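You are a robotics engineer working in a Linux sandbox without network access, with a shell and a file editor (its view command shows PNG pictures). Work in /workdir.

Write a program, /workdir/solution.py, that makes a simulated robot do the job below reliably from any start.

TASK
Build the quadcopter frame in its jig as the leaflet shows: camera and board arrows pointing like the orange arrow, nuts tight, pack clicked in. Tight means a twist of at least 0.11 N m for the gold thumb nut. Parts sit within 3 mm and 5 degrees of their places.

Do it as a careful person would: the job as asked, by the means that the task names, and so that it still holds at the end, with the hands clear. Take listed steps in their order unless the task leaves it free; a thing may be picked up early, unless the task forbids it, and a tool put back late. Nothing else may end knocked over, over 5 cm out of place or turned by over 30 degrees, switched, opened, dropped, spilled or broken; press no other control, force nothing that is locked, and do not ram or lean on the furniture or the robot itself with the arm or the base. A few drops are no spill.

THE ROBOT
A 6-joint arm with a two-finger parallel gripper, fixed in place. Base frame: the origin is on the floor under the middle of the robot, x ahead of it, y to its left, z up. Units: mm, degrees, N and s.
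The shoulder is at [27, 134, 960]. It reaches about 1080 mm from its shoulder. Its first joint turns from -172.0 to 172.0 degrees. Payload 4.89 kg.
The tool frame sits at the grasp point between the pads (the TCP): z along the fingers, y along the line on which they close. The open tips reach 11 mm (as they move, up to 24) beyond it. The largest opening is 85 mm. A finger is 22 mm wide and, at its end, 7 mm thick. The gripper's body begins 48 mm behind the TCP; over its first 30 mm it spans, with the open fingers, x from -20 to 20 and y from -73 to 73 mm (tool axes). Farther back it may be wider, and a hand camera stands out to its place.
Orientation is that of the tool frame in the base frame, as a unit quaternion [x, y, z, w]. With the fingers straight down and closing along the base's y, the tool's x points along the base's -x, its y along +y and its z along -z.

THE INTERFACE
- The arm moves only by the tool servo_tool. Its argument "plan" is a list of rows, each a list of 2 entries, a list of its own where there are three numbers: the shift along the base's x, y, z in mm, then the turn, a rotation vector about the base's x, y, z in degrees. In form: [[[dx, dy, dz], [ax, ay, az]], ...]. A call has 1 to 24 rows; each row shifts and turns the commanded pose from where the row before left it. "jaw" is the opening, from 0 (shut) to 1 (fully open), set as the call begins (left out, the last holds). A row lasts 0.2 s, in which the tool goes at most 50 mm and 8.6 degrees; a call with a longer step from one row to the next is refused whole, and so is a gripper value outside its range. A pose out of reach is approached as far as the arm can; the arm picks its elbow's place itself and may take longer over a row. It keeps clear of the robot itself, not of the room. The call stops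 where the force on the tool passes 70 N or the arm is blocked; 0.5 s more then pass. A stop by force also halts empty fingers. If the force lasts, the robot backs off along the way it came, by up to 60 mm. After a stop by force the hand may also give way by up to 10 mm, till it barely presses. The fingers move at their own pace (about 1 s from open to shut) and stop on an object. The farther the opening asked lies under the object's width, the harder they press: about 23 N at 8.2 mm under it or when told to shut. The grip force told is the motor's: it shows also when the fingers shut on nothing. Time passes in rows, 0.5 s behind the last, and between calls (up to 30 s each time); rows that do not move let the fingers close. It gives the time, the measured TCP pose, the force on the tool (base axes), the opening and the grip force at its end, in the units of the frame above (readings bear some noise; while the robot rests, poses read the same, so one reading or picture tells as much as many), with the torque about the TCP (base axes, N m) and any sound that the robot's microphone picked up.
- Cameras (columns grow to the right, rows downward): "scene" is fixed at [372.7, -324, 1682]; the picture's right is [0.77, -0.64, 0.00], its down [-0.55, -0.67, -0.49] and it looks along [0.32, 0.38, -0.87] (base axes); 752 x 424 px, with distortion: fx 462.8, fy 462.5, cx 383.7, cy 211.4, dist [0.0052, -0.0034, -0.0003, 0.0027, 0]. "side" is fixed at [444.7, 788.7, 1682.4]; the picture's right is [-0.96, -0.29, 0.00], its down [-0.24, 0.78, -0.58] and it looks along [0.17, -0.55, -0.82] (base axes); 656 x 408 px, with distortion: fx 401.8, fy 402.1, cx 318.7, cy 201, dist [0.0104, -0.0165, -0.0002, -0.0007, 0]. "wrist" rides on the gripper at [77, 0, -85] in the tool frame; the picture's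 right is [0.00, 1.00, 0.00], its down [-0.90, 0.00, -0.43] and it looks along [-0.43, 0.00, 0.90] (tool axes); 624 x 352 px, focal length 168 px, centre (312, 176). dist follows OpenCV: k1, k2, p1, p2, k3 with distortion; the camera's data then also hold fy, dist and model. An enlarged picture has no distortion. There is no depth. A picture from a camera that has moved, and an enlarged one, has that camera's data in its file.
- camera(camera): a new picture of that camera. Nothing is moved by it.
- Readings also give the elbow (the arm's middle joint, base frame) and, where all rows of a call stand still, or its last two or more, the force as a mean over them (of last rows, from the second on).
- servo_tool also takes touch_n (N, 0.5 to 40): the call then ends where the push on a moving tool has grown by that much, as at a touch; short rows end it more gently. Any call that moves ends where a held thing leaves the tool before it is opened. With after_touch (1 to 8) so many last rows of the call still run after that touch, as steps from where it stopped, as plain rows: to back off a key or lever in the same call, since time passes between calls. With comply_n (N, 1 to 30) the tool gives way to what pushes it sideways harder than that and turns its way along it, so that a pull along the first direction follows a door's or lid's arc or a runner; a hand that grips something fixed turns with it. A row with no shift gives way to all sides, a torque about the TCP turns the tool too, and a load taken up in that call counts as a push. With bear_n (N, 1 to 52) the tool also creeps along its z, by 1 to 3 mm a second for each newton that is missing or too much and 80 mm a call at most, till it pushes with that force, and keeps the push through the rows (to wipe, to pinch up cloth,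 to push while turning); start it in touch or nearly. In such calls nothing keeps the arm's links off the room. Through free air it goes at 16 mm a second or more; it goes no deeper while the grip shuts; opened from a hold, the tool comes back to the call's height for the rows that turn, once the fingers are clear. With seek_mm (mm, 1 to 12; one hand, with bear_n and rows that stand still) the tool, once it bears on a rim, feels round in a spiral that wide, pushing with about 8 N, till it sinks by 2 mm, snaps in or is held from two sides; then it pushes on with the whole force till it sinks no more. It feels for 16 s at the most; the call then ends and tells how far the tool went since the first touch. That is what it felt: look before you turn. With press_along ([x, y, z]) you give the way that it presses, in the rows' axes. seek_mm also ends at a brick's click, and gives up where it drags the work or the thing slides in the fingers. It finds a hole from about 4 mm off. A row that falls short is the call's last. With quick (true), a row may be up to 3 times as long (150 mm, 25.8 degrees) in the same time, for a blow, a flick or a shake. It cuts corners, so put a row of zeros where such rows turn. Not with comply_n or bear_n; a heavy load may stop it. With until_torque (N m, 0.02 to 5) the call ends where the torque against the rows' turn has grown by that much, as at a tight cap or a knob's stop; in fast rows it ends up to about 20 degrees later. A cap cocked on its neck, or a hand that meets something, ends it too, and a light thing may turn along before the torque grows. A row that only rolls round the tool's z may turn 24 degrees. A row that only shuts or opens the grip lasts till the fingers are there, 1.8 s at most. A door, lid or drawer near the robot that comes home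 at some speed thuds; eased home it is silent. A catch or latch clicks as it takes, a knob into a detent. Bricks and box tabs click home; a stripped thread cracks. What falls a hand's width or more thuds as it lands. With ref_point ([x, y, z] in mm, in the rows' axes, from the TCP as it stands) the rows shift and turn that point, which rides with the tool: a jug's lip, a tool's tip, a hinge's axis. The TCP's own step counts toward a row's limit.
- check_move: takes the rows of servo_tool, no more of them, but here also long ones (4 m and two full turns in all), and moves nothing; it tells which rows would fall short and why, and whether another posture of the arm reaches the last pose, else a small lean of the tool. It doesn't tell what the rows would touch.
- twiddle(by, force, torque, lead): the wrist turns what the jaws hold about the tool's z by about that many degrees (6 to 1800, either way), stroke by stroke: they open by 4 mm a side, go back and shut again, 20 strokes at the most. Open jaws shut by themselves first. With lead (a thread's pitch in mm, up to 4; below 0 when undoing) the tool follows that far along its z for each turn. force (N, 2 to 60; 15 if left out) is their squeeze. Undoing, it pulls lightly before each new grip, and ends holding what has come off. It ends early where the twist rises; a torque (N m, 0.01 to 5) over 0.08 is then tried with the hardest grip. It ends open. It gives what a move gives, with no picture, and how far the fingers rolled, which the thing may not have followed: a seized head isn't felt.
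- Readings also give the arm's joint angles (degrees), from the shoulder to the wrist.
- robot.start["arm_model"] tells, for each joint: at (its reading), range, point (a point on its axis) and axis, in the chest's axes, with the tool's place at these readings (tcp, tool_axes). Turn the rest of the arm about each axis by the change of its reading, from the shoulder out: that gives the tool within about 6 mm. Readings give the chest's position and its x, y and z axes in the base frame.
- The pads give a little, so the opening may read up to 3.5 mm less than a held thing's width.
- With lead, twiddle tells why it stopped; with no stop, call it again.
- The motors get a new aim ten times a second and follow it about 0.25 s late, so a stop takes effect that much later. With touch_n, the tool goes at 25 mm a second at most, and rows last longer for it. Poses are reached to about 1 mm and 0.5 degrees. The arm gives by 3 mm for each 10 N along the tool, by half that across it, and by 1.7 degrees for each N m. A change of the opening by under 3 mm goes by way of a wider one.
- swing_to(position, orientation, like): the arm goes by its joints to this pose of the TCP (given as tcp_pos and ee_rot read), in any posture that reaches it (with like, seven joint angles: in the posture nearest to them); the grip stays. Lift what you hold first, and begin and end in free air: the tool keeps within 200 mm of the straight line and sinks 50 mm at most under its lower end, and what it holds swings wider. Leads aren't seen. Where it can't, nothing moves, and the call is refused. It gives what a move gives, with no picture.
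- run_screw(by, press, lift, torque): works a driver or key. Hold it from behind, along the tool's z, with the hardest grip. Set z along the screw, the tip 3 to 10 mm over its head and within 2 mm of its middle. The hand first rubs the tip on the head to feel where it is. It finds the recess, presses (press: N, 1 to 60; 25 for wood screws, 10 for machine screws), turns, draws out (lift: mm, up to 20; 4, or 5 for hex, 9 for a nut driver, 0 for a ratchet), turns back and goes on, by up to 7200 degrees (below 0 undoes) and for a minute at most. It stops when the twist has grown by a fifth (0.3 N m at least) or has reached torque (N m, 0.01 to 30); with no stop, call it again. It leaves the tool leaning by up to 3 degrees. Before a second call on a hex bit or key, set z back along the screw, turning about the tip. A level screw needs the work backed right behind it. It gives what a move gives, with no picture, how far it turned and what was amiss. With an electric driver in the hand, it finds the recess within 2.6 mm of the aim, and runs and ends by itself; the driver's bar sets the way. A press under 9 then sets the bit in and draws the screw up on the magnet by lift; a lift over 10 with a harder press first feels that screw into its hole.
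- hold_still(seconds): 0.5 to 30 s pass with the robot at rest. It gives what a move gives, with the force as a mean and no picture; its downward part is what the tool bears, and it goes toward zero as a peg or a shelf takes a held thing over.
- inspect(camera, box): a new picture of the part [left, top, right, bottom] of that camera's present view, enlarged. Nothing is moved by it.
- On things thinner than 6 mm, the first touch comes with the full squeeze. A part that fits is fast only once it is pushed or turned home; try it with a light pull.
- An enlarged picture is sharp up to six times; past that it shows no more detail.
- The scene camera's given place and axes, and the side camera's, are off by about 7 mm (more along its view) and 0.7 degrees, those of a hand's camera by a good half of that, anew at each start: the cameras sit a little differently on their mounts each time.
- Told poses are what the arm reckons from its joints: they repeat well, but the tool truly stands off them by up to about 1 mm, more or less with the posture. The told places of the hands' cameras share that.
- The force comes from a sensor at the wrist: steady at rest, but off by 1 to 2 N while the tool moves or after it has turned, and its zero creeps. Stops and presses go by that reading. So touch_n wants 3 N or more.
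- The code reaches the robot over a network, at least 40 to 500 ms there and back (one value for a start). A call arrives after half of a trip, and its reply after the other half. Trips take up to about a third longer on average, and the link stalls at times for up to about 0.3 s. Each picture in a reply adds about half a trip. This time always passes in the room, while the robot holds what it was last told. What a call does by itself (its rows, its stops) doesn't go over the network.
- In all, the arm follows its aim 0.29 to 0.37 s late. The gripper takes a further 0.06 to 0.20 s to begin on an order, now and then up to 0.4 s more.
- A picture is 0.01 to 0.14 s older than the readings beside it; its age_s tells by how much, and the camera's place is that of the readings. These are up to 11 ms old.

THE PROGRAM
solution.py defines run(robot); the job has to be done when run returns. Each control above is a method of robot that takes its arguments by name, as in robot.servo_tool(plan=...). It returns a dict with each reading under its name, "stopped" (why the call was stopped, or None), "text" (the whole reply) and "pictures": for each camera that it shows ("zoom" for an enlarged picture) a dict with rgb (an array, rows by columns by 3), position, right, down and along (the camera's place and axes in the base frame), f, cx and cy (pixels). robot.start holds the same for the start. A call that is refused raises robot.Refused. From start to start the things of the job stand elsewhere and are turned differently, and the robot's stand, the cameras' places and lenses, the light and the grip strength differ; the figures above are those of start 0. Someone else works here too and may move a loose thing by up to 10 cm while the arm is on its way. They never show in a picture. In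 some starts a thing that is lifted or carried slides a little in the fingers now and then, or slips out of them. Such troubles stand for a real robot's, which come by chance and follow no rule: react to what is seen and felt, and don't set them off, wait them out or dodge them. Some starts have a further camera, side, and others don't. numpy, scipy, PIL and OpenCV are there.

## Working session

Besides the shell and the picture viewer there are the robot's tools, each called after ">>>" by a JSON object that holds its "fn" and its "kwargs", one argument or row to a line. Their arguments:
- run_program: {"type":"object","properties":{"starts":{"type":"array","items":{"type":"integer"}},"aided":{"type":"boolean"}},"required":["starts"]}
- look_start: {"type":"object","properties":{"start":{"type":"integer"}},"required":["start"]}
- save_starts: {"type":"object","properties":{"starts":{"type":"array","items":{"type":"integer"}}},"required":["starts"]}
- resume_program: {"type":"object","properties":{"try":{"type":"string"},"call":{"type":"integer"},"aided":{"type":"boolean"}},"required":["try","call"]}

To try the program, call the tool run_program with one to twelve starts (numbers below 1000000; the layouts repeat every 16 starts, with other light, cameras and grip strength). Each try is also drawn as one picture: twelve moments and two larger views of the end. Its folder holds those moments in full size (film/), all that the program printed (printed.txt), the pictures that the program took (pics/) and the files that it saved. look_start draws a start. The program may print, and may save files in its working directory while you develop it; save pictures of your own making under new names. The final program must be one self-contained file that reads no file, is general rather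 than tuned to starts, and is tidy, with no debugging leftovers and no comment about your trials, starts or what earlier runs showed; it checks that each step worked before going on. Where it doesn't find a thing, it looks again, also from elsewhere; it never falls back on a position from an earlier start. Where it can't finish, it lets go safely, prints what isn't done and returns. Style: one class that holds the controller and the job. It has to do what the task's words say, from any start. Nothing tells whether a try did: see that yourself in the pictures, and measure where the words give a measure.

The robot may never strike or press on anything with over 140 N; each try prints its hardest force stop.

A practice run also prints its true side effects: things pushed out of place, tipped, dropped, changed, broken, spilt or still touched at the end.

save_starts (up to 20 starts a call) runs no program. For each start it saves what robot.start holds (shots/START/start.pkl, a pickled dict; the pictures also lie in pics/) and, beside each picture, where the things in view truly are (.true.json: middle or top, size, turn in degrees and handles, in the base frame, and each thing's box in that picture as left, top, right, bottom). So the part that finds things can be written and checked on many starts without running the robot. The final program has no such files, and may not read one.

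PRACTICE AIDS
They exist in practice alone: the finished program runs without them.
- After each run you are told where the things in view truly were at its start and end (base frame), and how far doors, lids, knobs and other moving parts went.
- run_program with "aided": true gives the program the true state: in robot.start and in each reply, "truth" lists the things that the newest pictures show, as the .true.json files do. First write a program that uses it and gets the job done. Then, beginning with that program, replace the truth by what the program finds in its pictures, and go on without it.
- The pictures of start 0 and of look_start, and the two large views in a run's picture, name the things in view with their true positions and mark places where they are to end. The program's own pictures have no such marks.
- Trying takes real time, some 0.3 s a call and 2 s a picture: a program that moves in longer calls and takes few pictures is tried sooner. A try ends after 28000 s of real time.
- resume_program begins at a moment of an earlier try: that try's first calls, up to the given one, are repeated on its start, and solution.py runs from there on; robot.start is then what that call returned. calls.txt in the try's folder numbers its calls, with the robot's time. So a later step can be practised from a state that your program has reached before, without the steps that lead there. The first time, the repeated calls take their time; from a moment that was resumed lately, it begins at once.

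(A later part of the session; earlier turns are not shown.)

```bash
cd /workdir/dev; cat s7_job.py
```

```text
    # ------------------------------------------------------------ clearing the way

    def loose_ones(self, kind):
        """The parts of a kind that are still to be built in; the table is searched anew if none is known."""
        for attempt in range(4):
            found = [t for t in self.things if t.kind == kind and t.loose]
            if found:
                return found
            self.take_stock(self.circle_jig() if attempt == 1 else self.survey(height=310 - 20 * attempt))
        raise RuntimeError(f"no {kind} is to be found")

    def look_at(self, thing):
        """Measure a thing from where it would be gripped."""
        options = self.pick_options(thing, True) or self.pick_options(thing, False, STEEPEST)
        return self.locate(thing, thing.T @ options[0].grip.T if options else self.aim)

    def park(self, thing):
        """Move a thing to a free place on the table; where it can't be gripped, move a neighbour out of the way."""
        plan = self.plan_parking(thing)
        if not plan:
            own = carry(thing.T, thing.form.skin[::5])
            gaps = [(np.linalg.norm(own[:, None] - carry(t.T, t.form.skin[::5]), axis=2).min(), t)
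                    for t in self.things if t.loose and t is not thing]
            movable = (t for gap, t in sorted(gaps, key=lambda pair: pair[0]) if gap < 45 and self.plan_parking(t))
            thing = next(movable, None)
            plan = thing and self.look_at(thing) and self.plan_parking(thing)
        if plan and self.pick(thing, plan):
            self.set_down(plan.goal)

    def on_jig(self, thing):
        return (abs(carry(inv(self.jig) @ thing.T, thing.form.skin)[:, :2]) < (104, 96)).all(1).any()

    def clear_jig(self, but=None):
        """Take all the loose parts but those of one kind off the jig, the uppermost first."""
        for _ in range(16):
            others = [t for t in self.things if t.loose and t.kind != but and self.on_jig(t)]
            if not others:
                return
            thing = max(others, key=lambda t: carry(t.T, t.form.skin)[:, 2].min())
            if self.look_at(thing) and self.on_jig(thing):
                self.park(thing)
        raise RuntimeError("the jig could not be cleared")

    # ------------------------------------------------------------ building

    def line_up(self, target):
        """Bring the held thing to a pose by sight; tells whether it is still in the fingers."""
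        for rounds_left in (2, 1, 0):
            view = self.holding() and self.see_held()
            if not view:
                return False
            have, skin = view.tool @ self.held.in_hand, self.held.form.skin
            if self.held.kind == "nut":
                target = pose(target[:3, 3], swing(have[:3, 2], target[:3, 2]) @ have[:3, :3])
            self.note("line up", inv(target) @ have)
            if abs(carry(target, skin) - carry(have, skin))[:, :2].max() < (.7 if rounds_left == 1 else .5) or not rounds_left:
                return True
            end = target @ inv(have) @ self.aim
            if angle(end[:3, 2], self.aim[:3, 2]) > 9:
                return False
            self.follow(between(self.aim, shifted(end, 4 * Z), 5) + between(shifted(end, 4 * Z), end, 2), rest=2)

    def height_over(self, goal):
        """How far the held thing stands over its seat."""
        thing = self.held
        return (carry(self.tool() @ thing.in_hand, thing.form.middle) - carry(goal, thing.form.middle))[2]

    def bear(self, force, **options):
        """Press the held thing down for a moment."""
        self.follow([], rest=7, bear_n=force, press_along=[0, 0, -1], **options)
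        self.aim = self.tool()

    def insert(self, goal, entry):
        """Lower the held thing over its guides; tells whether it went home. If not, it is lifted off them again."""
        thing = self.held
        hover = shifted(goal, (entry + 2.5) * Z)
        enough = {"nut": 5.3, "bottom": 1.6}.get(thing.kind, 2.2)
        if not self.travel(hover @ inv(thing.in_hand)):
            return False
        for attempt, (x, y) in enumerate(((0, 0), (0, 0), (.9, 0), (-.9, 0), (0, .8), (0, -.8))):
            if not self.line_up(shifted(hover, self.aim[:3, :3] @ (x, y, 0))):
                return False
            top, self.heard = self.aim, ""
            self.follow(between(top, shifted(top, -(entry + 5.5) * Z), 2), touch_n=5 + attempt / 2)
            self.note("inserted", self.height_over(goal))
            if attempt % 2 and self.holding() and self.height_over(goal) > enough:
                self.bear(8, seek_mm=2)
                self.note("sought", self.height_over(goal))
            if not self.holding():
                return False
            if self.height_over(goal) < enough and (thing.kind != "pack" or self.click_in()):
                if thing.kind != "nut" or self.height_over(goal) > 1:
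                    return True
                thing.gripped = thing.in_hand = thing.in_hand @ pose(11 * Z, 180 * X)
                thing.trust = 99.
                self.move(top, 4)
                return False
            self.move(shifted(self.aim, (top[2, 3] - self.aim[2, 3]) * Z), 4, rest=2)
        return False

    def click_in(self):
        """Press the pack down till its clips are heard to take."""
        for force in (12, 19):
            if not self.heard:
                self.bear(force)
        self.note("click in", self.heard)
        return "snap" in self.heard or "click" in self.heard

    def tighten(self):
        """Spin the held nut down till the twist shows that it is tight."""
        for _ in range(6):
            reply = self.call("twiddle", by=1800, force=15, torque=TWIST, lead=.7)
            if "rose to the torque" in reply["text"]:
                break
        self.aim, self.held = self.tool(), None
        self.move(shifted(self.aim, 35 * Z), 8)
        return "rose to the torque" in reply["text"]

    def sits(self, thing, T, goal):
        """Whether a thing at pose T is on its seat."""
        form, off = thing.form, inv(goal) @ T
        spin = 0 if thing.kind == "nut" else abs(wrap(heading(off[:3, 0]) * 360 / form.period)) * form.period / 360
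        return np.linalg.norm(carry(off, form.middle) - form.middle) < 2.3 and max(spin, angle(off[:3, 2], Z) - 2 * (thing.kind == "nut")) < 3.5

    def measure_frame(self, plate, others):
        """Whether the bottom plate lies flat in the jig; if so, note its pose, with x along the orange arrow."""
        views, goal = self.circle_jig(), plate.T
        found = fit(plate.form, goal, views, 2.5, (1, 1, 1, .3, .3, 1), others)
        self.note("frame", found, inv(goal) @ found.T)
        if found.score < .4 or found.T[2, 3] - goal[2, 3] > 1.1 or angle(found.T[:3, 2], goal[:3, 2]) > .7:
            return False
        ways = [found.T @ pose(rot=a * Z) for a in (0, 180)]
        plate.T = self.frame = max(ways, key=lambda T: np.mean(samples(views, "orange", carry(T, ORANGE_ARROW - 9.7 * Z))))
        return True

    def in_place(self, thing, goal):
        """Whether pictures show a thing on its seat. If not, the thing is noted where they show it."""
        thing.T, others = goal, self.solids(thing, carry(goal, thing.form.middle))
        if thing.kind == "bottom":
            return self.measure_frame(thing, others)
        found = fit(thing.form, goal, [self.picture(carry(goal, thing.form.skin), 8)], 3, (2, 2, 3, 3, 3, 2), others)
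        self.note("in place", found, inv(goal) @ found.T)
        if found.score > .38 and self.sits(thing, found.T, goal) or self.examine(thing, self.aim) and self.sits(thing, thing.T, goal):
            thing.T = goal
            return True
        return False

    def fit_part(self, kind, seat, entry):
        """Fetch a part and put it in its place."""
        for _ in range(14):
            self.clear_jig(kind)
            goal = self.frame @ seat
            plans = [(self.plan_fitting(t, goal), t) for t in self.loose_ones(kind)]
            plan, thing = min(plans, key=lambda pair: (pair[0].cost if pair[0] else 50) - 99 * self.on_jig(pair[1]))
            if not (self.locate(thing, thing.T @ plan.grip.T) if plan else self.look_at(thing)):
                continue
            if kind not in ("bottom", "nut", "pack") and self.sits(thing, thing.T, goal):
                thing.T, thing.loose = goal, False
                return
            plan = self.plan_fitting(thing, goal)
            if plan is None:
                self.park(thing)
                continue
            if not self.pick(thing, plan):
                continue
            if not self.insert(plan.goal, entry):
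                self.put_aside()
                continue
            if kind != "nut":
                self.move(shifted(self.aim, 1.2 * (kind == "pack") * Z), rest=0)
                self.let_go()
            elif not self.tighten():
                thing.T = plan.goal
                continue
            if self.in_place(thing, plan.goal) or kind in ("nut", "pack"):
                thing.loose = False
                return
        raise RuntimeError(f"the {kind} could not be fitted")

    def build(self):
        if not self.things:
            self.get_bearings()
            if any(map(self.missing, PARTS)):
                self.clear_jig()
                self.take_stock(self.circle_jig())
            self.checkpoint()
        for kind, seat, entry in STEPS[self.done:]:
            self.fit_part(kind, seat, entry)
            self.done += 1
            self.checkpoint()

    def work(self):
        """Do the job as far as it goes, and end with the hand empty and clear of the work."""
        try:
            self.build()
            print("The frame is built.")
        except (RuntimeError, ValueError, self.robot.Refused) as trouble:
            self.note(traceback.format_exc())
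            print(f"Stopped, as {trouble}. Not fitted:", ", ".join(kind for kind, _, _ in STEPS[self.done:]))
            if self.held:
                self.put_aside()
        self.move(shifted(self.aim, max(0, self.floor + 200 - self.aim[2, 3]) * Z), 30)

    def note(self, *a):
        pass

    def checkpoint(self):
        pass
```

```bash
cd /workdir/dev; sed -n 268,294p s6_class.py; cat s1_geom.py; cat lib.py; cat t14.py; cat tp.py; cat ed.py; cat sv.py
```

```text
        self.find_jig()
        wide = self.survey()
        close = self.circle_jig()
        self.calibrate(wide[-3:-2] + close)
        self.add("jig", self.jig, False)
        self.frame = self.jig @ pose(9.7 * Z)
        self.take_stock(wide + close[::3], False)

    def vantages(self, point, like):
        """Two free tool poses from which the camera sees a point from different sides, turned nearly like a pose."""
        points, boxes, options = self.skins(), hand_boxes(0, OPEN), []
        outward = unit((point - SHOULDER) * (1, 1, 0))
        turns = [turn(lean * np.cross(outward, Z)) @ turn(yaw * Z) @ DOWN for lean in (0, 15, 30, 42) for yaw in range(0, 360, 30)]
        for R in [like[:3, :3]] + turns:
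            T = pose(point, R)
            options.append((len(between(like, pose(like[:3, 3], R), 99)) + lean_of(T) / 10 * (R is not like[:3, :3]), len(options), T))
        for _, _, T in sorted(options):
            for back in (62, 85, 115):
                shifts = (0, 0), (-77, 0), (-30, 65), (-30, -65), (10, 70), (10, -70)
                free = [V for V in (T @ pose((x, y, -back)) for x, y in shifts)
                        if posture(V).within and room(V, boxes, points, self.floor) > 10]
                if len(free) > 1 and apart(free[0], backed(T, back))[0] < 1:
                    return free[1], free[0]
        return ()

    def rest_pose(self, thing, T, views):
        """Of the poses in which a thing looks alike, the one with its countersinks right, or else its top up."""
# ---------------------------------------------------------------- geometry

X, Y, Z = np.eye(3)


def unit(v):
    v = np.asarray(v, float)
    return v / (np.linalg.norm(v, axis=-1, keepdims=True) + 1e-12)


def turn(vector):
    """Rotation matrix of a rotation vector in degrees."""
    return cv2.Rodrigues(np.radians(np.asarray(vector, float)))[0]


def turn_of(matrix):
    """Rotation vector, in degrees, of a rotation matrix or a pose."""
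    return Rotation.from_matrix(matrix[:3, :3]).as_rotvec(degrees=True)


def pose(place=(0, 0, 0), rot=(0, 0, 0)):
    """4 x 4 pose from a place and a rotation (matrix or vector in degrees)."""
    T = np.eye(4)
    T[:3, :3] = rot if np.ndim(rot) == 2 else turn(rot)
    T[:3, 3] = place
    return T


def inv(T):
    return pose(-T[:3, :3].T @ T[:3, 3], T[:3, :3].T)


def carry(T, points):
    return np.asarray(points, float) @ T[:3, :3].T + T[:3, 3]


def shifted(T, by):
    return pose(T[:3, 3] + by, T[:3, :3])


def nudged(T, step, about):
    """T shifted by step[:3] and turned by step[3:] about a point, in the outer axes."""
    R = turn(step[3:])
    return pose(about + step[:3] + R @ (T[:3, 3] - about), R @ T[:3, :3])


def angle(a, b):
    return math.degrees(math.acos(np.clip(unit(a) @ unit(b), -1, 1)))


def wrap(degrees):
    return (degrees + 180) % 360 - 180


def heading(v):
    return math.degrees(math.atan2(v[1], v[0]))


def swing(a, b):
    """The least rotation that takes direction a to direction b."""
    axis = np.cross(a, b)
    if np.linalg.norm(axis) < 1e-9:
        axis = np.cross(a, X if abs(unit(a)[0]) < .9 else Y)
    return turn(unit(axis) * angle(a, b))


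def apart(A, B):
    """Distance and angle between two poses."""
    return np.linalg.norm(A[:3, 3] - B[:3, 3]), np.linalg.norm(turn_of(A @ inv(B)))

import sys,os,json,glob,time,pickle
sys.path.insert(0,'/workdir/dev')
import u as U
PAR=json.load(open('/workdir/dev/par.json')) if os.path.exists('/workdir/dev/par.json') else {}
USED={}
def P(name,default):
    USED[name]=PAR.get(name,default); return USED[name]
for _f in sorted(glob.glob('/workdir/dev/s[0-5]_*.py')): exec(compile(open(_f).read(),_f,'exec'))
exec(compile(open('/workdir/dev/s6_class.py').read()+open('/workdir/dev/s7_job.py').read(),'/workdir/dev/s6_class.py','exec'))
def told(p):
    C=np.array([p['right'],p['down'],p['along']]).T; u_,_,vt=np.linalg.svd(C); return pose(p['position'],u_@vt)
def vw(p,x=np.zeros(6)):
    v=make_view(p['rgb'],told(p)@pose(x[:3],x[3:]),p['f'],p['cx'],p['cy']); v.told=told(p); return v
def draw(view,items,scale=1,others=None):
    im=cv2.resize(view.rgb,None,fx=scale,fy=scale,interpolation=cv2.INTER_CUBIC)
    for form,T in items:
        r,pts,px,n,w=outline_in(view,form,T,others)
        for p,nn in zip(px*scale-.5,n):
            t=np.array([nn[1],-nn[0]])*.8
            cv2.line(im,tuple(((p-t)*16).astype(int)),tuple(((p+t)*16).astype(int)),(0,255,0),1,cv2.LINE_AA,4)
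    return im
def crop(view,form,T,scale=2,pad=8):
    im=draw(view,[(form,T)],scale); px=project(view,carry(T,form.skin))*scale
    lo=np.maximum(px.min(0)-pad*scale,0).astype(int);hi=(px.max(0)+pad*scale).astype(int)
    return im[lo[1]:hi[1],lo[0]:hi[0]]
def tile(ims,path,W=1500):
    rows=[];cur=[];w=0
    for i in ims:
        if i.size==0: continue
        if cur and w+i.shape[1]>W: rows.append(cur);cur=[];w=0
        cur.append(i);w+=i.shape[1]
    rows.append(cur);W=max(sum(i.shape[1] for i in r) for r in rows)
    g=np.zeros((sum(max(i.shape[0] for i in r) for r in rows),W,3),np.uint8);y=0
    for r in rows:
        x=0
        for i in r: g[y:y+i.shape[0],x:x+i.shape[1]]=i;x+=i.shape[1]
        y+=max(i.shape[0] for i in r)
    cv2.imwrite(path,g[:,:,::-1])
np.set_printoptions(suppress=True,linewidth=200,precision=2)
S=all_shapes()
def run_of(L): return f'012_start{16+L}' if L<4 else f'013_start{L}'
def loadL(L):
    run='/workdir/runs/'+run_of(L);G=json.load(open(run+'/log.json')); out=[]
    for e,f in zip(G,sorted(glob.glob(run+'/pics/*zoom.png'))):
        p=U.load(f); p.update(e); out.append(p)
    return out
NAMES={'studded':'bottom','motor':'arm','red':'clamp','blue s':'blue','green':'green','purple':'purple','orange':'camera','blue a':'aerial','clip':'clip','gold':'nut','yellow':'pack'}
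def kind_of(n): return [v for k,v in NAMES.items() if n.startswith(k)][0]
def truthL(L):
    out={}
    for s in (L,L+16):
      for f in glob.glob(f'/workdir/shots/{s}/pics/*.true.json'):
        for t in json.load(open(f))['things']: out[t['name'],tuple(t['centre'])]=dict(t,kind=kind_of(t['name']))
    return list(out.values())
def jig0(L):
    th=[t for t in truthL(L) if t['kind']=='clamp'][0];R=turn((0,0,th['yaw']+90));J=np.array(th['centre'])-R@[70,-202,0];J[2]=746
    return pose(J,(0,0,th['yaw']))
def calib(V,T,form,x=np.zeros(6)):
    x=x.copy()
    for span in (8,6,4,2.5,1.5,1,.7,.7):
        ms=[]
        for v in V:
            v.camera=v.told@pose(x[:3],x[3:]); m=measure(v,form,T,span)
            if m is None: continue
            g=m.J[:,:3];R=v.camera[:3,:3]
            m.J=np.c_[m.J,-g@R,-np.radians(np.cross(m.points-v.camera[:3,3],g))@R]; ms.append(m)
        m=joined(ms);K=np.diag(1/np.r_[[30.]*6,[5.]*3,[1.]*3]**2)
        st,H=settle(m,m.J,span*np.array([.5,.5,.4,.33,.27,.22]),K,np.r_[np.zeros(6),-x])
        T=nudged(T,st[:6],carry(T,form.middle));x=x+st[6:]
    return x,T,np.sqrt(np.diag(np.linalg.inv(H)))
def mosaic(V,T,Sc=1.25,z=0,box=(-600,600,-320,340),grid=True):
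  xs,ys=np.meshgrid(np.arange(box[0],box[1],1/Sc),np.arange(box[3],box[2],-1/Sc))
  W=carry(T,np.stack([xs,ys,0*xs+z],-1));out=np.zeros(xs.shape+(3,),np.uint8);best=np.full(xs.shape,1e9)
  for v in V:
    q=project(v,W);r=cv2.remap(v.rgb,(q-.5).astype(np.float32),None,cv2.INTER_CUBIC)
    d=np.linalg.norm(W-v.camera[:3,3],axis=-1);d[(q<1).any(-1)|(q>v.size-1).any(-1)]=2e9
    m=d<best;out[m]=r[m];best[m]=d[m]
  if grid:
    for a in range(-600,600,grid*50):
        c=int((a-box[0])*Sc)
        if 0<=c<out.shape[1]: out[::5,c]=(255,255,0);cv2.putText(out,str(a),(c+1,10),0,.35,(255,0,255),1)
    for a in range(-300,440,grid*50):
        c=int((box[3]-a)*Sc)
        if 0<=c<out.shape[0]: out[c,::5]=(255,255,0);cv2.putText(out,str(a),(1,c-1),0,.35,(255,0,255),1)
  return out
def rundir(r): return glob.glob(f'/workdir/runs/{r}*')[0]
def loadv(r,n):
    d=pickle.load(open(f'{rundir(r)}/v{n:04d}.pkl','rb'))
    v=make_view(cv2.imdecode(d['rgb'],1),d['camera'],d['f'],*d['c'],moved_solids(d['tool'],hand_solids(d['width'])));v.tool=d['tool'];v.d=d;return v
def vnums(r): return sorted(int(os.path.basename(f)[1:5]) for f in glob.glob(rundir(r)+'/v*.pkl'))
def showv(v,scale=1,only=None):
    items=[(S[k],T) for k,T in v.d['things'] if (k in PARTS or k=='jig') and (only is None or k in only)]
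    if v.d['held']: items.append((S[v.d['held'][0]],v.tool@v.d['held'][1]))
    return draw(v,items,scale)
class _R: start=dict(tcp_pos=[444,232,1001],ee_rot=[0,1,0,0],gripper_width=85)
def loads(r,n,cls=None):
    b=(cls or FrameBuilder)(_R);vars(b).update(pickle.load(open(f'{rundir(r)}/state{n}.pkl','rb')))
    for t in b.things: t.form=b.forms[t.kind]
    return b
exec(open('/workdir/dev/lib.py').read())
b=loads('019_start115',416)
t=[t for t in b.things if t.kind=='aerial'][0]
ar=b.surroundings(t,t.T);print(ar[1],carry(t.T,t.form.skin)[:,2].min(),t.T[:3,:3])
for g in b.grips['aerial']:
    T=t.T@g.T
    if lean_of(T)<66 and posture(T).stretch<825 and abs(posture(T).last)<100: print('   w',g.width,'pitch',g.pitch,'lean %.0f'%lean_of(T),'stretch %.0f %.0f last %.0f'%(posture(T).stretch,posture(backed(T,25)).stretch,posture(T).last),'room %.1f'%room(T,hand_boxes(g.width,min(OPEN,g.width+5)),*ar),'least',g.least)
exec(open('/workdir/dev/lib.py').read())
C=pickle.load(open('calibs.pkl','rb'))
class R: start=dict(tcp_pos=[444,232,1001],ee_rot=[0,1,0,0],gripper_width=85)
G=all_grips()
class Sim(FrameBuilder):
    def locate(s,t,like):
        v=s.vantages(carry(t.T,t.form.middle),like)
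        if not v: s.out.append(f'NOVANT({t.kind})')
        t.T=s.rest_pose(t,t.T,[]); return True
    def pick(s,t,p):
        s.out.append(f'{t.kind[:3]}'+(f'/p{p.grip.pitch}' if p.grip.pitch else '')+(f'/l{lean_of(t.T@p.grip.T):.0f}' if lean_of(t.T@p.grip.T)>8 else '')+(f'/g{p.gap}' if p.gap<7 else '')+(f'/d{p.depth:.1f}' if p.depth<p.grip.depth-.8 else ''));s.held=t;return True
    def set_down(s,g):
        t=s.held;t.parked=True;s.held=None;s.out[-1]='['+s.out[-1]+']'
        R=g[:3,:3]
        if True:
            up=min(t.form.rests,key=lambda u:angle(u,R[2]));R=swing(R@up,Z)@R;g=pose(carry(g,t.form.middle)-R@t.form.middle,R);g[2,3]+=s.floor-carry(g,t.form.skin)[:,2].min()
        t.T=g
    def insert(s,g,e): return True
    def let_go(s): s.held=None
    def in_place(s,t,g): t.T=g; return True
    def tighten(s): s.held=None; return True
    def move(s,*a,**k): return True
    def plan_parking(s,t):
        r=super().plan_parking(t)
        if not r: s.out.append(f'NOPARK({t.kind})')
        return r
for L in eval(sys.argv[1]):
    b=Sim(R);b.out=[];b.jig=C[L][1];b.floor=b.jig[2,3]-6;b.frame=b.jig@pose(9.7*Z);b.add('jig',b.jig,False)
    for k,T in pickle.load(open(f'world{L}.pkl','rb')):
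        if k not in PARTS: T=shifted(T,(b.floor+(0 if k=='leaflet' else 6)-T[2,3])*Z)
        else: T=shifted(T,max(0,b.floor-carry(T,S[k].skin)[:,2].min())*Z)
        if k in PARTS and np.linalg.norm((T[:3,3]-SHOULDER)[:2])>FARTHEST: print('skip',k,T[:3,3]); continue
        b.add(k,T,k in PARTS)
    t=time.time()
    try: b.build()
    except RuntimeError as e: b.out.append('ERR '+str(e))
    o=[x for i,x in enumerate(b.out) if not(i and x==b.out[i-1] and x.startswith('NO'))]
    print(L,' '.join(o),f'{time.time()-t:.0f}s',flush=True)
class Ed:
    def __init__(s,f): s.f='/workdir/dev/'+f; s.s=open(s.f).read()
    def rep(s,a,b):
        assert s.s.count(a)==1,(s.s.count(a),a); s.s=s.s.replace(a,b); return s
    def cut(s,a,b,new):
        i=s.s.index(a); j=s.s.index(b,i) if b else len(s.s); s.s=s.s[:i]+new+s.s[j:]; return s
    def save(s): open(s.f,'w').write(s.s)
exec(open('/workdir/dev/lib.py').read())
r=sys.argv[1];N=eval(sys.argv[2]) if len(sys.argv)>2 else vnums(r)[-4:]
print(vnums(r)[-30:])
ims=[]
for n in N:
    v=loadv(r,n);im=showv(v) if len(sys.argv)<4 else v.rgb.copy();cv2.putText(im,str(n),(5,20),0,.7,(255,0,255),2);ims.append(im)
tile(ims,'/tmp/a.png',1300)
```

```bash
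cd /workdir/dev; cat s2_shape.py
```

```text
# ---------------------------------------------------------------- shapes
# A piece is (edges, solids, skin). An edge row holds a point, its tangent, the normals of the two
# faces that meet there, its rounding radius, the length it stands for, and for the flank of a
# rod the side it is on. A solid is a convex set of planes; the skin is a cloud of surface points.

FACES = 10


def edge(a, b, n1, n2, radius=0., side=0., weight=1., step=2.):
    a, b = np.asarray(a, float), np.asarray(b, float)
    length = np.linalg.norm(b - a)
    n = max(1, int(length / step + .437))
    at = a + (np.arange(n)[:, None] + .5) / n * (b - a)
    rest = np.r_[unit(b - a), n1, n2, radius, weight * length / n, side]
    return np.c_[at, np.tile(rest, (n, 1))]


def hull(points):
    """Planes (normal, offset) of the convex hull of some points, padded to FACES rows."""
    planes = ConvexHull(points).equations
    planes = planes[np.unique(planes.round(3) + 0., axis=0, return_index=True)[1]]
    return planes[np.arange(FACES) % len(planes)]


def ring(radius, x=0., y=0., n=16):
    a = np.arange(n) * 2 * np.pi / n
    return np.c_[x + radius * np.cos(a), y + radius * np.sin(a)]


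def mirrored(half):
    """Closed outline from its half with y >= 0, given from +x to -x."""
    return list(half) + [(x, -y) for x, y in half[::-1] if y]


def quartered(quarter):
    """Closed outline from its first quadrant, given from +x to +y."""
    return mirrored(list(quarter) + [(-x, y) for x, y in quarter[::-1]])


def at_height(outline, z):
    return np.c_[np.asarray(outline, float), np.full(len(outline), float(z))]


def mark(outline, z, facing=Z, weight=1., step=2.):
    """A printed outline, or the rim of a hole, on a level face."""
    p = at_height(outline, z)
    rows = [edge(a, b, facing, facing, weight=weight, step=step) for a, b in zip(p, np.roll(p, -1, 0))]
    return np.vstack(rows), [], np.zeros((0, 3))


def slab(outline, z0, z1, cores=None, weight=1., step=2., foot=1.):
    """An upright prism; cores are convex outlines that fill it, where it isn't convex itself."""
    low, high = at_height(outline, z0), at_height(outline, z1)
    rows, skin = [], []
    for a, b, c, d in zip(low, np.roll(low, -1, 0), high, np.roll(high, -1, 0)):
        out = unit(np.cross(b - a, Z))
        rows += [edge(a, b, -Z, out, weight=weight * foot, step=step), edge(c, d, Z, out, weight=weight, step=step)]
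        skin += [np.linspace(p, q, int(np.linalg.norm(b - a) / 3) + 2) for p, q in ((a, b), (c, d))]
    corner = low[:, :2].min(0)
    grid = np.mgrid[corner[0] + 2:low[:, 0].max():5, corner[1] + 2:low[:, 1].max():5].reshape(2, -1).T
    contour = low[:, :2].astype(np.float32)
    grid = grid[[cv2.pointPolygonTest(contour, tuple(map(float, g)), False) > 0 for g in grid]]
    solids = [hull(np.r_[at_height(c, z0), at_height(c, z1)]) for c in cores or [outline]]
    return np.vstack(rows), solids, np.vstack(skin + [at_height(grid, z1)])


def block(xs, ys, zs, radius=0., weight=1., step=2., foot=1.):
    """A box with rounded edges."""
    low, high = np.sort([xs, ys, zs], axis=1).T.astype(float)
    axes, rows = np.eye(3), []
    for k, s, t in itertools.product(range(3), (-1, 1), (-1, 1)):
        i, j = (k + 1) % 3, (k + 2) % 3
        a = low + radius
        a[i] = high[i] - radius if s > 0 else a[i]
        a[j] = high[j] - radius if t > 0 else a[j]
        b = a.copy()
        b[k] = high[k] - radius
        under = (s * axes[i] + t * axes[j])[2] < 0
        rows.append(edge(a, b, s * axes[i], t * axes[j], radius, 0, weight * (foot if under else 1), step))
    lines = [np.linspace(a, b, int((b - a) / 3.5) + 2) for a, b in zip(low, high)]
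    grid = np.stack(np.meshgrid(*lines), -1).reshape(-1, 3)
    skin = grid[((grid == low) | (grid == high)).any(1)]
    return np.vstack(rows), [hull(lattice(*zip(low + .3 * radius, high - .3 * radius)))], skin


def rod(radius, z0, z1, x=0., y=0., ends=(1., 1.), weight=1., step=2.):
    """An upright cylinder; ends weighs its lower and upper rim."""
    rows = [edge((x, y, z0), (x, y, z1), 0 * Z, 0 * Z, radius, side, weight, step) for side in (-1, 1)]
    n = max(12, int(6.3 * radius / step))
    out = at_height(ring(1, n=n), 0)
    for z, facing, share in ((z0, -Z, ends[0]), (z1, Z, ends[1])):
        rest = np.tile([0, weight * share * 6.3 * radius / n, 0], (n, 1))
        rows.append(np.c_[radius * out + (x, y, z), np.cross(Z, out), np.tile(facing, (n, 1)), out, rest])
    core = ring(radius, x, y, 8)
    skin = [at_height(ring(radius, x, y, max(4, int(2 * radius))), z) for z in np.linspace(z0, z1, int((z1 - z0) / 3) + 2)]
    skin += [at_height(ring(r, x, y, 8), z1) for r in np.arange(radius - 4, 0, -4)]
    return np.vstack(rows), [hull(np.r_[at_height(core, z0), at_height(core, z1)])], np.vstack(skin)


def moved_solids(T, solids):
    normals = solids[..., :3] @ T[:3, :3].T
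    return np.concatenate([normals, solids[..., 3:] - (normals @ T[:3, 3])[..., None]], -1)


def moved(T, piece):
    rows, solids, skin = piece
    rows = np.c_[carry(T, rows[:, :3]), (rows[:, 3:12].reshape(-1, 3) @ T[:3, :3].T).reshape(-1, 9), rows[:, 12:]]
    return rows, [moved_solids(T, s) for s in solids], carry(T, skin)


def way(tint="dark", spots=(), leans=((0, 0, 0),), lifts=(0,)):
    """How a thing may lie: the spots that then show its tint, its turns at rest, its heights over the table."""
    return SimpleNamespace(tint=tint, spots=np.reshape(spots, (-1, 3)), leans=leans, lifts=lifts)


def rests(skin):
    """The directions, in a body's own frame, that may point up when it lies on a flat face."""
    k = np.arange(1500) + .5
    z = 1 - k / 750
    ups = np.r_[np.eye(3), -np.eye(3), np.c_[np.sqrt(1 - z * z)[:, None] * np.c_[np.cos(2.4 * k), np.sin(2.4 * k)], z]]
    heights = ((skin.mean(0) - skin[ConvexHull(skin).vertices]) @ ups.T).max(0)
    return ups[heights <= np.where(ups @ ups.T > .975, heights, np.inf).min(1)]


def shape(pieces, *ways, period=360, slack=(9, 9, 9, 12, 12, 12), sinks=()):
    """A thing's model. It looks the same after a turn by period degrees; sinks are the rims of its countersinks."""
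    rows = np.vstack([p[0] for p in pieces])
    skin = np.vstack([p[2] for p in pieces])
    middle = (skin.min(0) + skin.max(0)) / 2
    form = SimpleNamespace(edges=rows[rows[:, 13] > 0], solids=np.array([s for p in pieces for s in p[1]]), skin=skin,
                           middle=middle, reach=np.linalg.norm(skin - middle, axis=1).max(), rests=rests(skin),
                           ways=list(ways) or [way()], period=period, slack=slack, underside=None)
    form.toppled = way(form.ways[-1].tint, form.ways[-1].spots, [turn_of(swing(up, Z)) for up in form.rests], (0, 6))
    if sinks:
        rims = np.vstack([mark(rim, 0, -Z)[0] for rim in sinks])
        form.underside = SimpleNamespace(edges=rims, solids=form.solids, middle=middle)
    return form


def lattice(*axes):
    return np.array(list(itertools.product(*axes)), float)


def corners(x, y):
    return [(x, y), (-x, y), (-x, -y), (x, -y)]


def oblong(x0, x1, y0, y1):
    return [(x1, y1), (x0, y1), (x0, y0), (x1, y0)]


def arrow(tail, neck, tip, shaft, head, y=0.):
    return [(a, y + b) for a, b in mirrored([(tip, 0), (neck, head), (neck, shaft), (tail, shaft)])]


POSTS, STUDS = corners(70, 21), corners(15.25, 15.25)
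FIXED = (20, 20, 1, .1, .1, 6)
PLATE = way("dark", lattice((-72, -30, 0, 30, 72), (-12, 12), (3,)),
            lattice((-28, -14, 0, 14, 28), (-19, -12, -6, 0, 6, 12, 19), (0,)), (0, 6, 17))
FLAT = [(0, 0, 0), (-15, 0, 0), (15, 0, 0), (0, -15, 0), (0, 15, 0)]
TUBES = lattice((-3, 3), (-24, -14, 14, 24), (12, 26))


def frame_plate(window):
    outline = quartered([(82, 24), (78, 28), (58, 28), (50, 24), (40, 24), (32, 28)])
    cores = [corners(82, 24), corners(32, 28), oblong(58, 78, -28, 28), oblong(-78, -58, -28, 28)]
    opening = np.array(quartered([(8, 5), (6.8, 7.8), (4, 9)]))
    return [slab(outline, 0, 3, cores, step=3)] + [mark(opening + (x, 0), 3, weight=1.5) for x in (-window, window)]


def bottom_plate():
    return shape(frame_plate(46)
                 + [rod(1.85, 3, 45, x, y, (0, 0), .7) for x, y in POSTS]
                 + [rod(1.3, 3, 35, x, y, (0, 0), .5) for x, y in STUDS]
                 + [rod(1.5, 3, 7, x, y, (0, 0), .3) for x, y in corners(24, 24)], PLATE, period=180)


def clip_plate():
    return shape(frame_plate(56)
                 + [mark(ring(2.55, x, y, 12), 3, weight=2.5) for x, y in POSTS]
                 + [mark(corners(31, 15), 3.1, weight=.7, step=3)]
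                 + [block((s * 22, s * 34), (t * 17.5, t * 20.3), (3, 11), .8, .4, 3) for s, t in corners(1, 1)]
                 + [block((s * 36.4, s * 39.4), (-12, 12), (3, 14), .8, .4, 3) for s in (-1, 1)], PLATE, period=180)


def motor_arm():
    """Its origin is where the frame's middle comes to lie, its x runs out to the motor."""
    pad = [tuple(p) for p in ring(16, 110)[:6]]
    bar, neck = [(81.6, 5.95), (44, 7.93), (16.7, 6.95), (9.7, 0)], [(98, 10.3)]
    cores = [mirrored(bar), mirrored(neck + bar[:1]), ring(16, 110, 0, 8)]
    return shape([slab(mirrored(pad + neck + bar), 0, 5, cores),
                  mark(ring(1.8, 21.57, 0, 12), 5, weight=3), mark(ring(1.8, 34, 0, 12), 5, weight=3),
                  block((67.7, 79.4), (-3.5, 3.5), (5, 6.8), 0, .6, foot=0),
                  rod(14.3, 5, 22.5, 110, 0, (.3, 1.5)), rod(5.5, 22.5, 24.5, 110, 0, (0, .5), .5),
                  rod(2.45, 25, 39, 110, 0, (0, 1), .7)],
                 way("copper", np.tile(at_height(ring(10, 110, n=8), 22), (2, 1)),
                     lattice((-24, 0, 24), (-12, -6, 0, 6, 12), (0,)), (0, 6, 15)),
                 way("dark", np.r_[lattice(range(16, 100, 10), (0,), (3,)), lattice((101, 110, 119), (-8, 0, 8), (10, 18))],
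                     [turn_of(turn((0, a, 0)) @ turn((b, 0, 0))) for a in (-12, -6, 0) for b in (-93, 93)], (0, 6)))


def clamp_plate():
    pieces = [slab(quartered([(32, 19), (29.66, 24.66), (24, 27)]), 0, 3, [quartered([(32, 19), (24, 27)])])]
    for z, facing in ((0, -Z), (3, Z)):
        pieces += [mark(ring(1.9, x, y, 12), z, facing, 2.5) for x, y in STUDS] + [mark(ring(8, n=24), z, facing)]
    return shape(pieces, way("red", lattice((-24, -10, 10, 24), (-20, -8, 8, 20), (3,)), FLAT, (0, 6, 17)), period=180)


def board(tint, *chips):
    pieces = [slab(quartered([(20, 16), (18.83, 18.83), (16, 20)]), 3.2, 4.8, [quartered([(20, 16), (16, 20)])]),
              mark(arrow(-2.8, 5.9, 16.1, 2.6, 7.1), 4.8, weight=2.5, step=1.5)]
    for x, y in STUDS:
        pieces += [rod(3.8, 0, 7.6, x, y, (.3, .6), .8), mark(ring(1.77, x, y, 12), 8, weight=1.5)]
    return shape(pieces + [block(xs, ys, (4.8, 6.1), 0, .5, foot=.5) for xs, ys in chips],
                 way(tint, lattice((-8, -4, 8, 14), (-8.5, 8.5), (4.8,)), FLAT, (0, 6, 15)))


def mount_frame():
    pieces = []
    for s in (-1, 1):
        pieces += [rod(5.1, .5, 32.9, 0, s * 21, (.6, 2), step=1.5),
                   block((-5, 5), (s * 9.8, s * 17.3), (3.6, 29.1), 1.7, .6),
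                   mark(ring(2.37, 0, s * 21, 12), 33, weight=3), mark(ring(2.37, 0, s * 21, 12), 0, -Z, 3)]
    return pieces


def camera_mount():
    lens = pose((0, 0, 16.6), (0, 90, 0))
    return shape(mount_frame() + [block((-9, 9), (-9.75, 9.75), (7, 25.5), 1.2),
                                  moved(lens, rod(5.4, 9, 16, ends=(0, 0))),
                                  moved(lens, rod(6.9, 16, 21.7, ends=(.5, .5)))],
                 way("orange", TUBES, FLAT + [(0, a, 0) for a in (-90, -35, 45, 70)], (0, 6)))


def aerial_mount():
    whip = pose((0, 0, 10.5), (0, -60, 0))
    return shape(mount_frame() + [block((-5, 5), (-9.7, 9.7), (4.2, 21.4), 1.2, .7),
                                  moved(whip, rod(2.05, 5, 52, ends=(0, 0))),
                                  moved(whip, rod(7.8, 54.8, 63.5, ends=(.5, .5))),
                                  moved(whip, rod(5.3, 52, 66, ends=(.3, .3), weight=.3))],
                 way("blue", TUBES, lattice((-12, 0, 12), (-45, -33, -20, 0), (0,)), (0, 6)))


def thumb_nut():
    faces = [mark(ring(radius, n=n), z, facing, weight) for z, facing in ((11, Z), (0, -Z))
             for radius, n, weight in ((2.25, 12, 2), (7.5, 36, 1))]
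    return shape([rod(8, .55, 10.45, step=1.2)] + faces,
                 way("yellow", np.tile(at_height(ring(5, n=6), 8), (4, 1)), lattice((0, 30, 90), (0,), (0,)), (0, 6, 15)),
                 sinks=[ring(3.05, n=24)])


def pack():
    label = oblong(-30, 30, 4, 26)
    return shape([block((-36, 36), (-17, 17), (0, 30), 2.5)]
                 + [moved(pose(rot=(90, 0, 0)), mark(label, s * 17.1, s * Z, .7)) for s in (-1, 1)],
                 way("yellow", lattice(range(-30, 31, 12), (-10, 0, 10), (29,)), FLAT, (0, 6)), period=180)


ORANGE_ARROW = lattice(range(-20, 20, 4), (-77, -71), (0,))


def jig():
    """Its origin lies on the middle of its plate, its x runs along the orange arrow."""
    pieces = [block((-107.8, 107.8), (-99.8, 99.8), (-6, 0), 1.8, .4, 5, 0),
              mark(arrow(-27, 0, 27, 6.8, 18.9, -74), 0, weight=1.5, step=3)]
    pieces += [mark(ring(4.05, x, y, 12), .3, weight=1.5) for x, y in corners(100, 92)]
    pieces += [rod(11.95, 0, 12.4, x, y, (.3, 1.5), step=3) for x, y in corners(77.78, 77.78)]
    pieces += [block((s * 62, s * 78), (t * 28.7, t * 35), (0, 14.8), 1.2, .7, 3, .3) for s, t in corners(1, 1)]
    for s in (-1, 1):
        pieces += [block((s * 50, s * 81.8), (-18, 18), (0, 9.7), 1.2, .7, 3, .3),
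                   block((s * 82.8, s * 89.9), (-18, 18), (0, 14.8), 1.2, .7, 3, .3)]
    return shape(pieces, slack=(20, 20, 10, .1, .1, 6))


def tray(x, y, rests):
    """A flat tray with some rests on it, each given by its middle, its half sizes and its height."""
    return shape([slab(corners(x, y), -6, 0, step=6, foot=0)]
                 + [slab(oblong(a - da, a + da, b - db, b + db), 0, h, step=3, foot=0) for a, b, da, db, h in rests],
                 slack=FIXED)


def leaflet():
    sheet = pose((0, 0, 3), (60, 0, 0))
    return shape([moved(sheet, slab(oblong(-210, 210, 0, 297), -2, 0, step=8, foot=0)),
                  slab(oblong(-210, 210, 0, 160), 0, 3, step=40, weight=0)], slack=FIXED)


def all_shapes():
    return {"jig": jig(), "leaflet": leaflet(),
            "arm tray": tray(130, 98, [(x, y, dx, dy, 10) for x in (-96, -32, 32, 96)
                                       for y, dx, dy in ((40, 12, 9), (-30, 11, 4))]),
            "plate tray": tray(201, 39, [(x, 0, 5, 20, 12) for x in (-150.5, -55.5, 55.5, 150.5)]),
            "board tray": tray(140, 112, [(x, y, 1.5, 1.5, 9) for x in (-110, 15) for y in (4, -38)]
                               + [(-13, -15, 2, 6, 20)]),
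            "bottom": bottom_plate(), "arm": motor_arm(), "clamp": clamp_plate(),
            "blue": board("navy", ((-15.5, -8.5), (-6, 6))),
            "green": board("green", ((-16, -6), (-5, 5)), ((-2, 2), (10, 14))),
            "purple": board("purple", ((-15.5, -6.5), (-8, 8)), ((-2.5, 6.5), (-14, -10))),
            "camera": camera_mount(), "aerial": aerial_mount(), "clip": clip_plate(), "nut": thumb_nut(), "pack": pack()}
```

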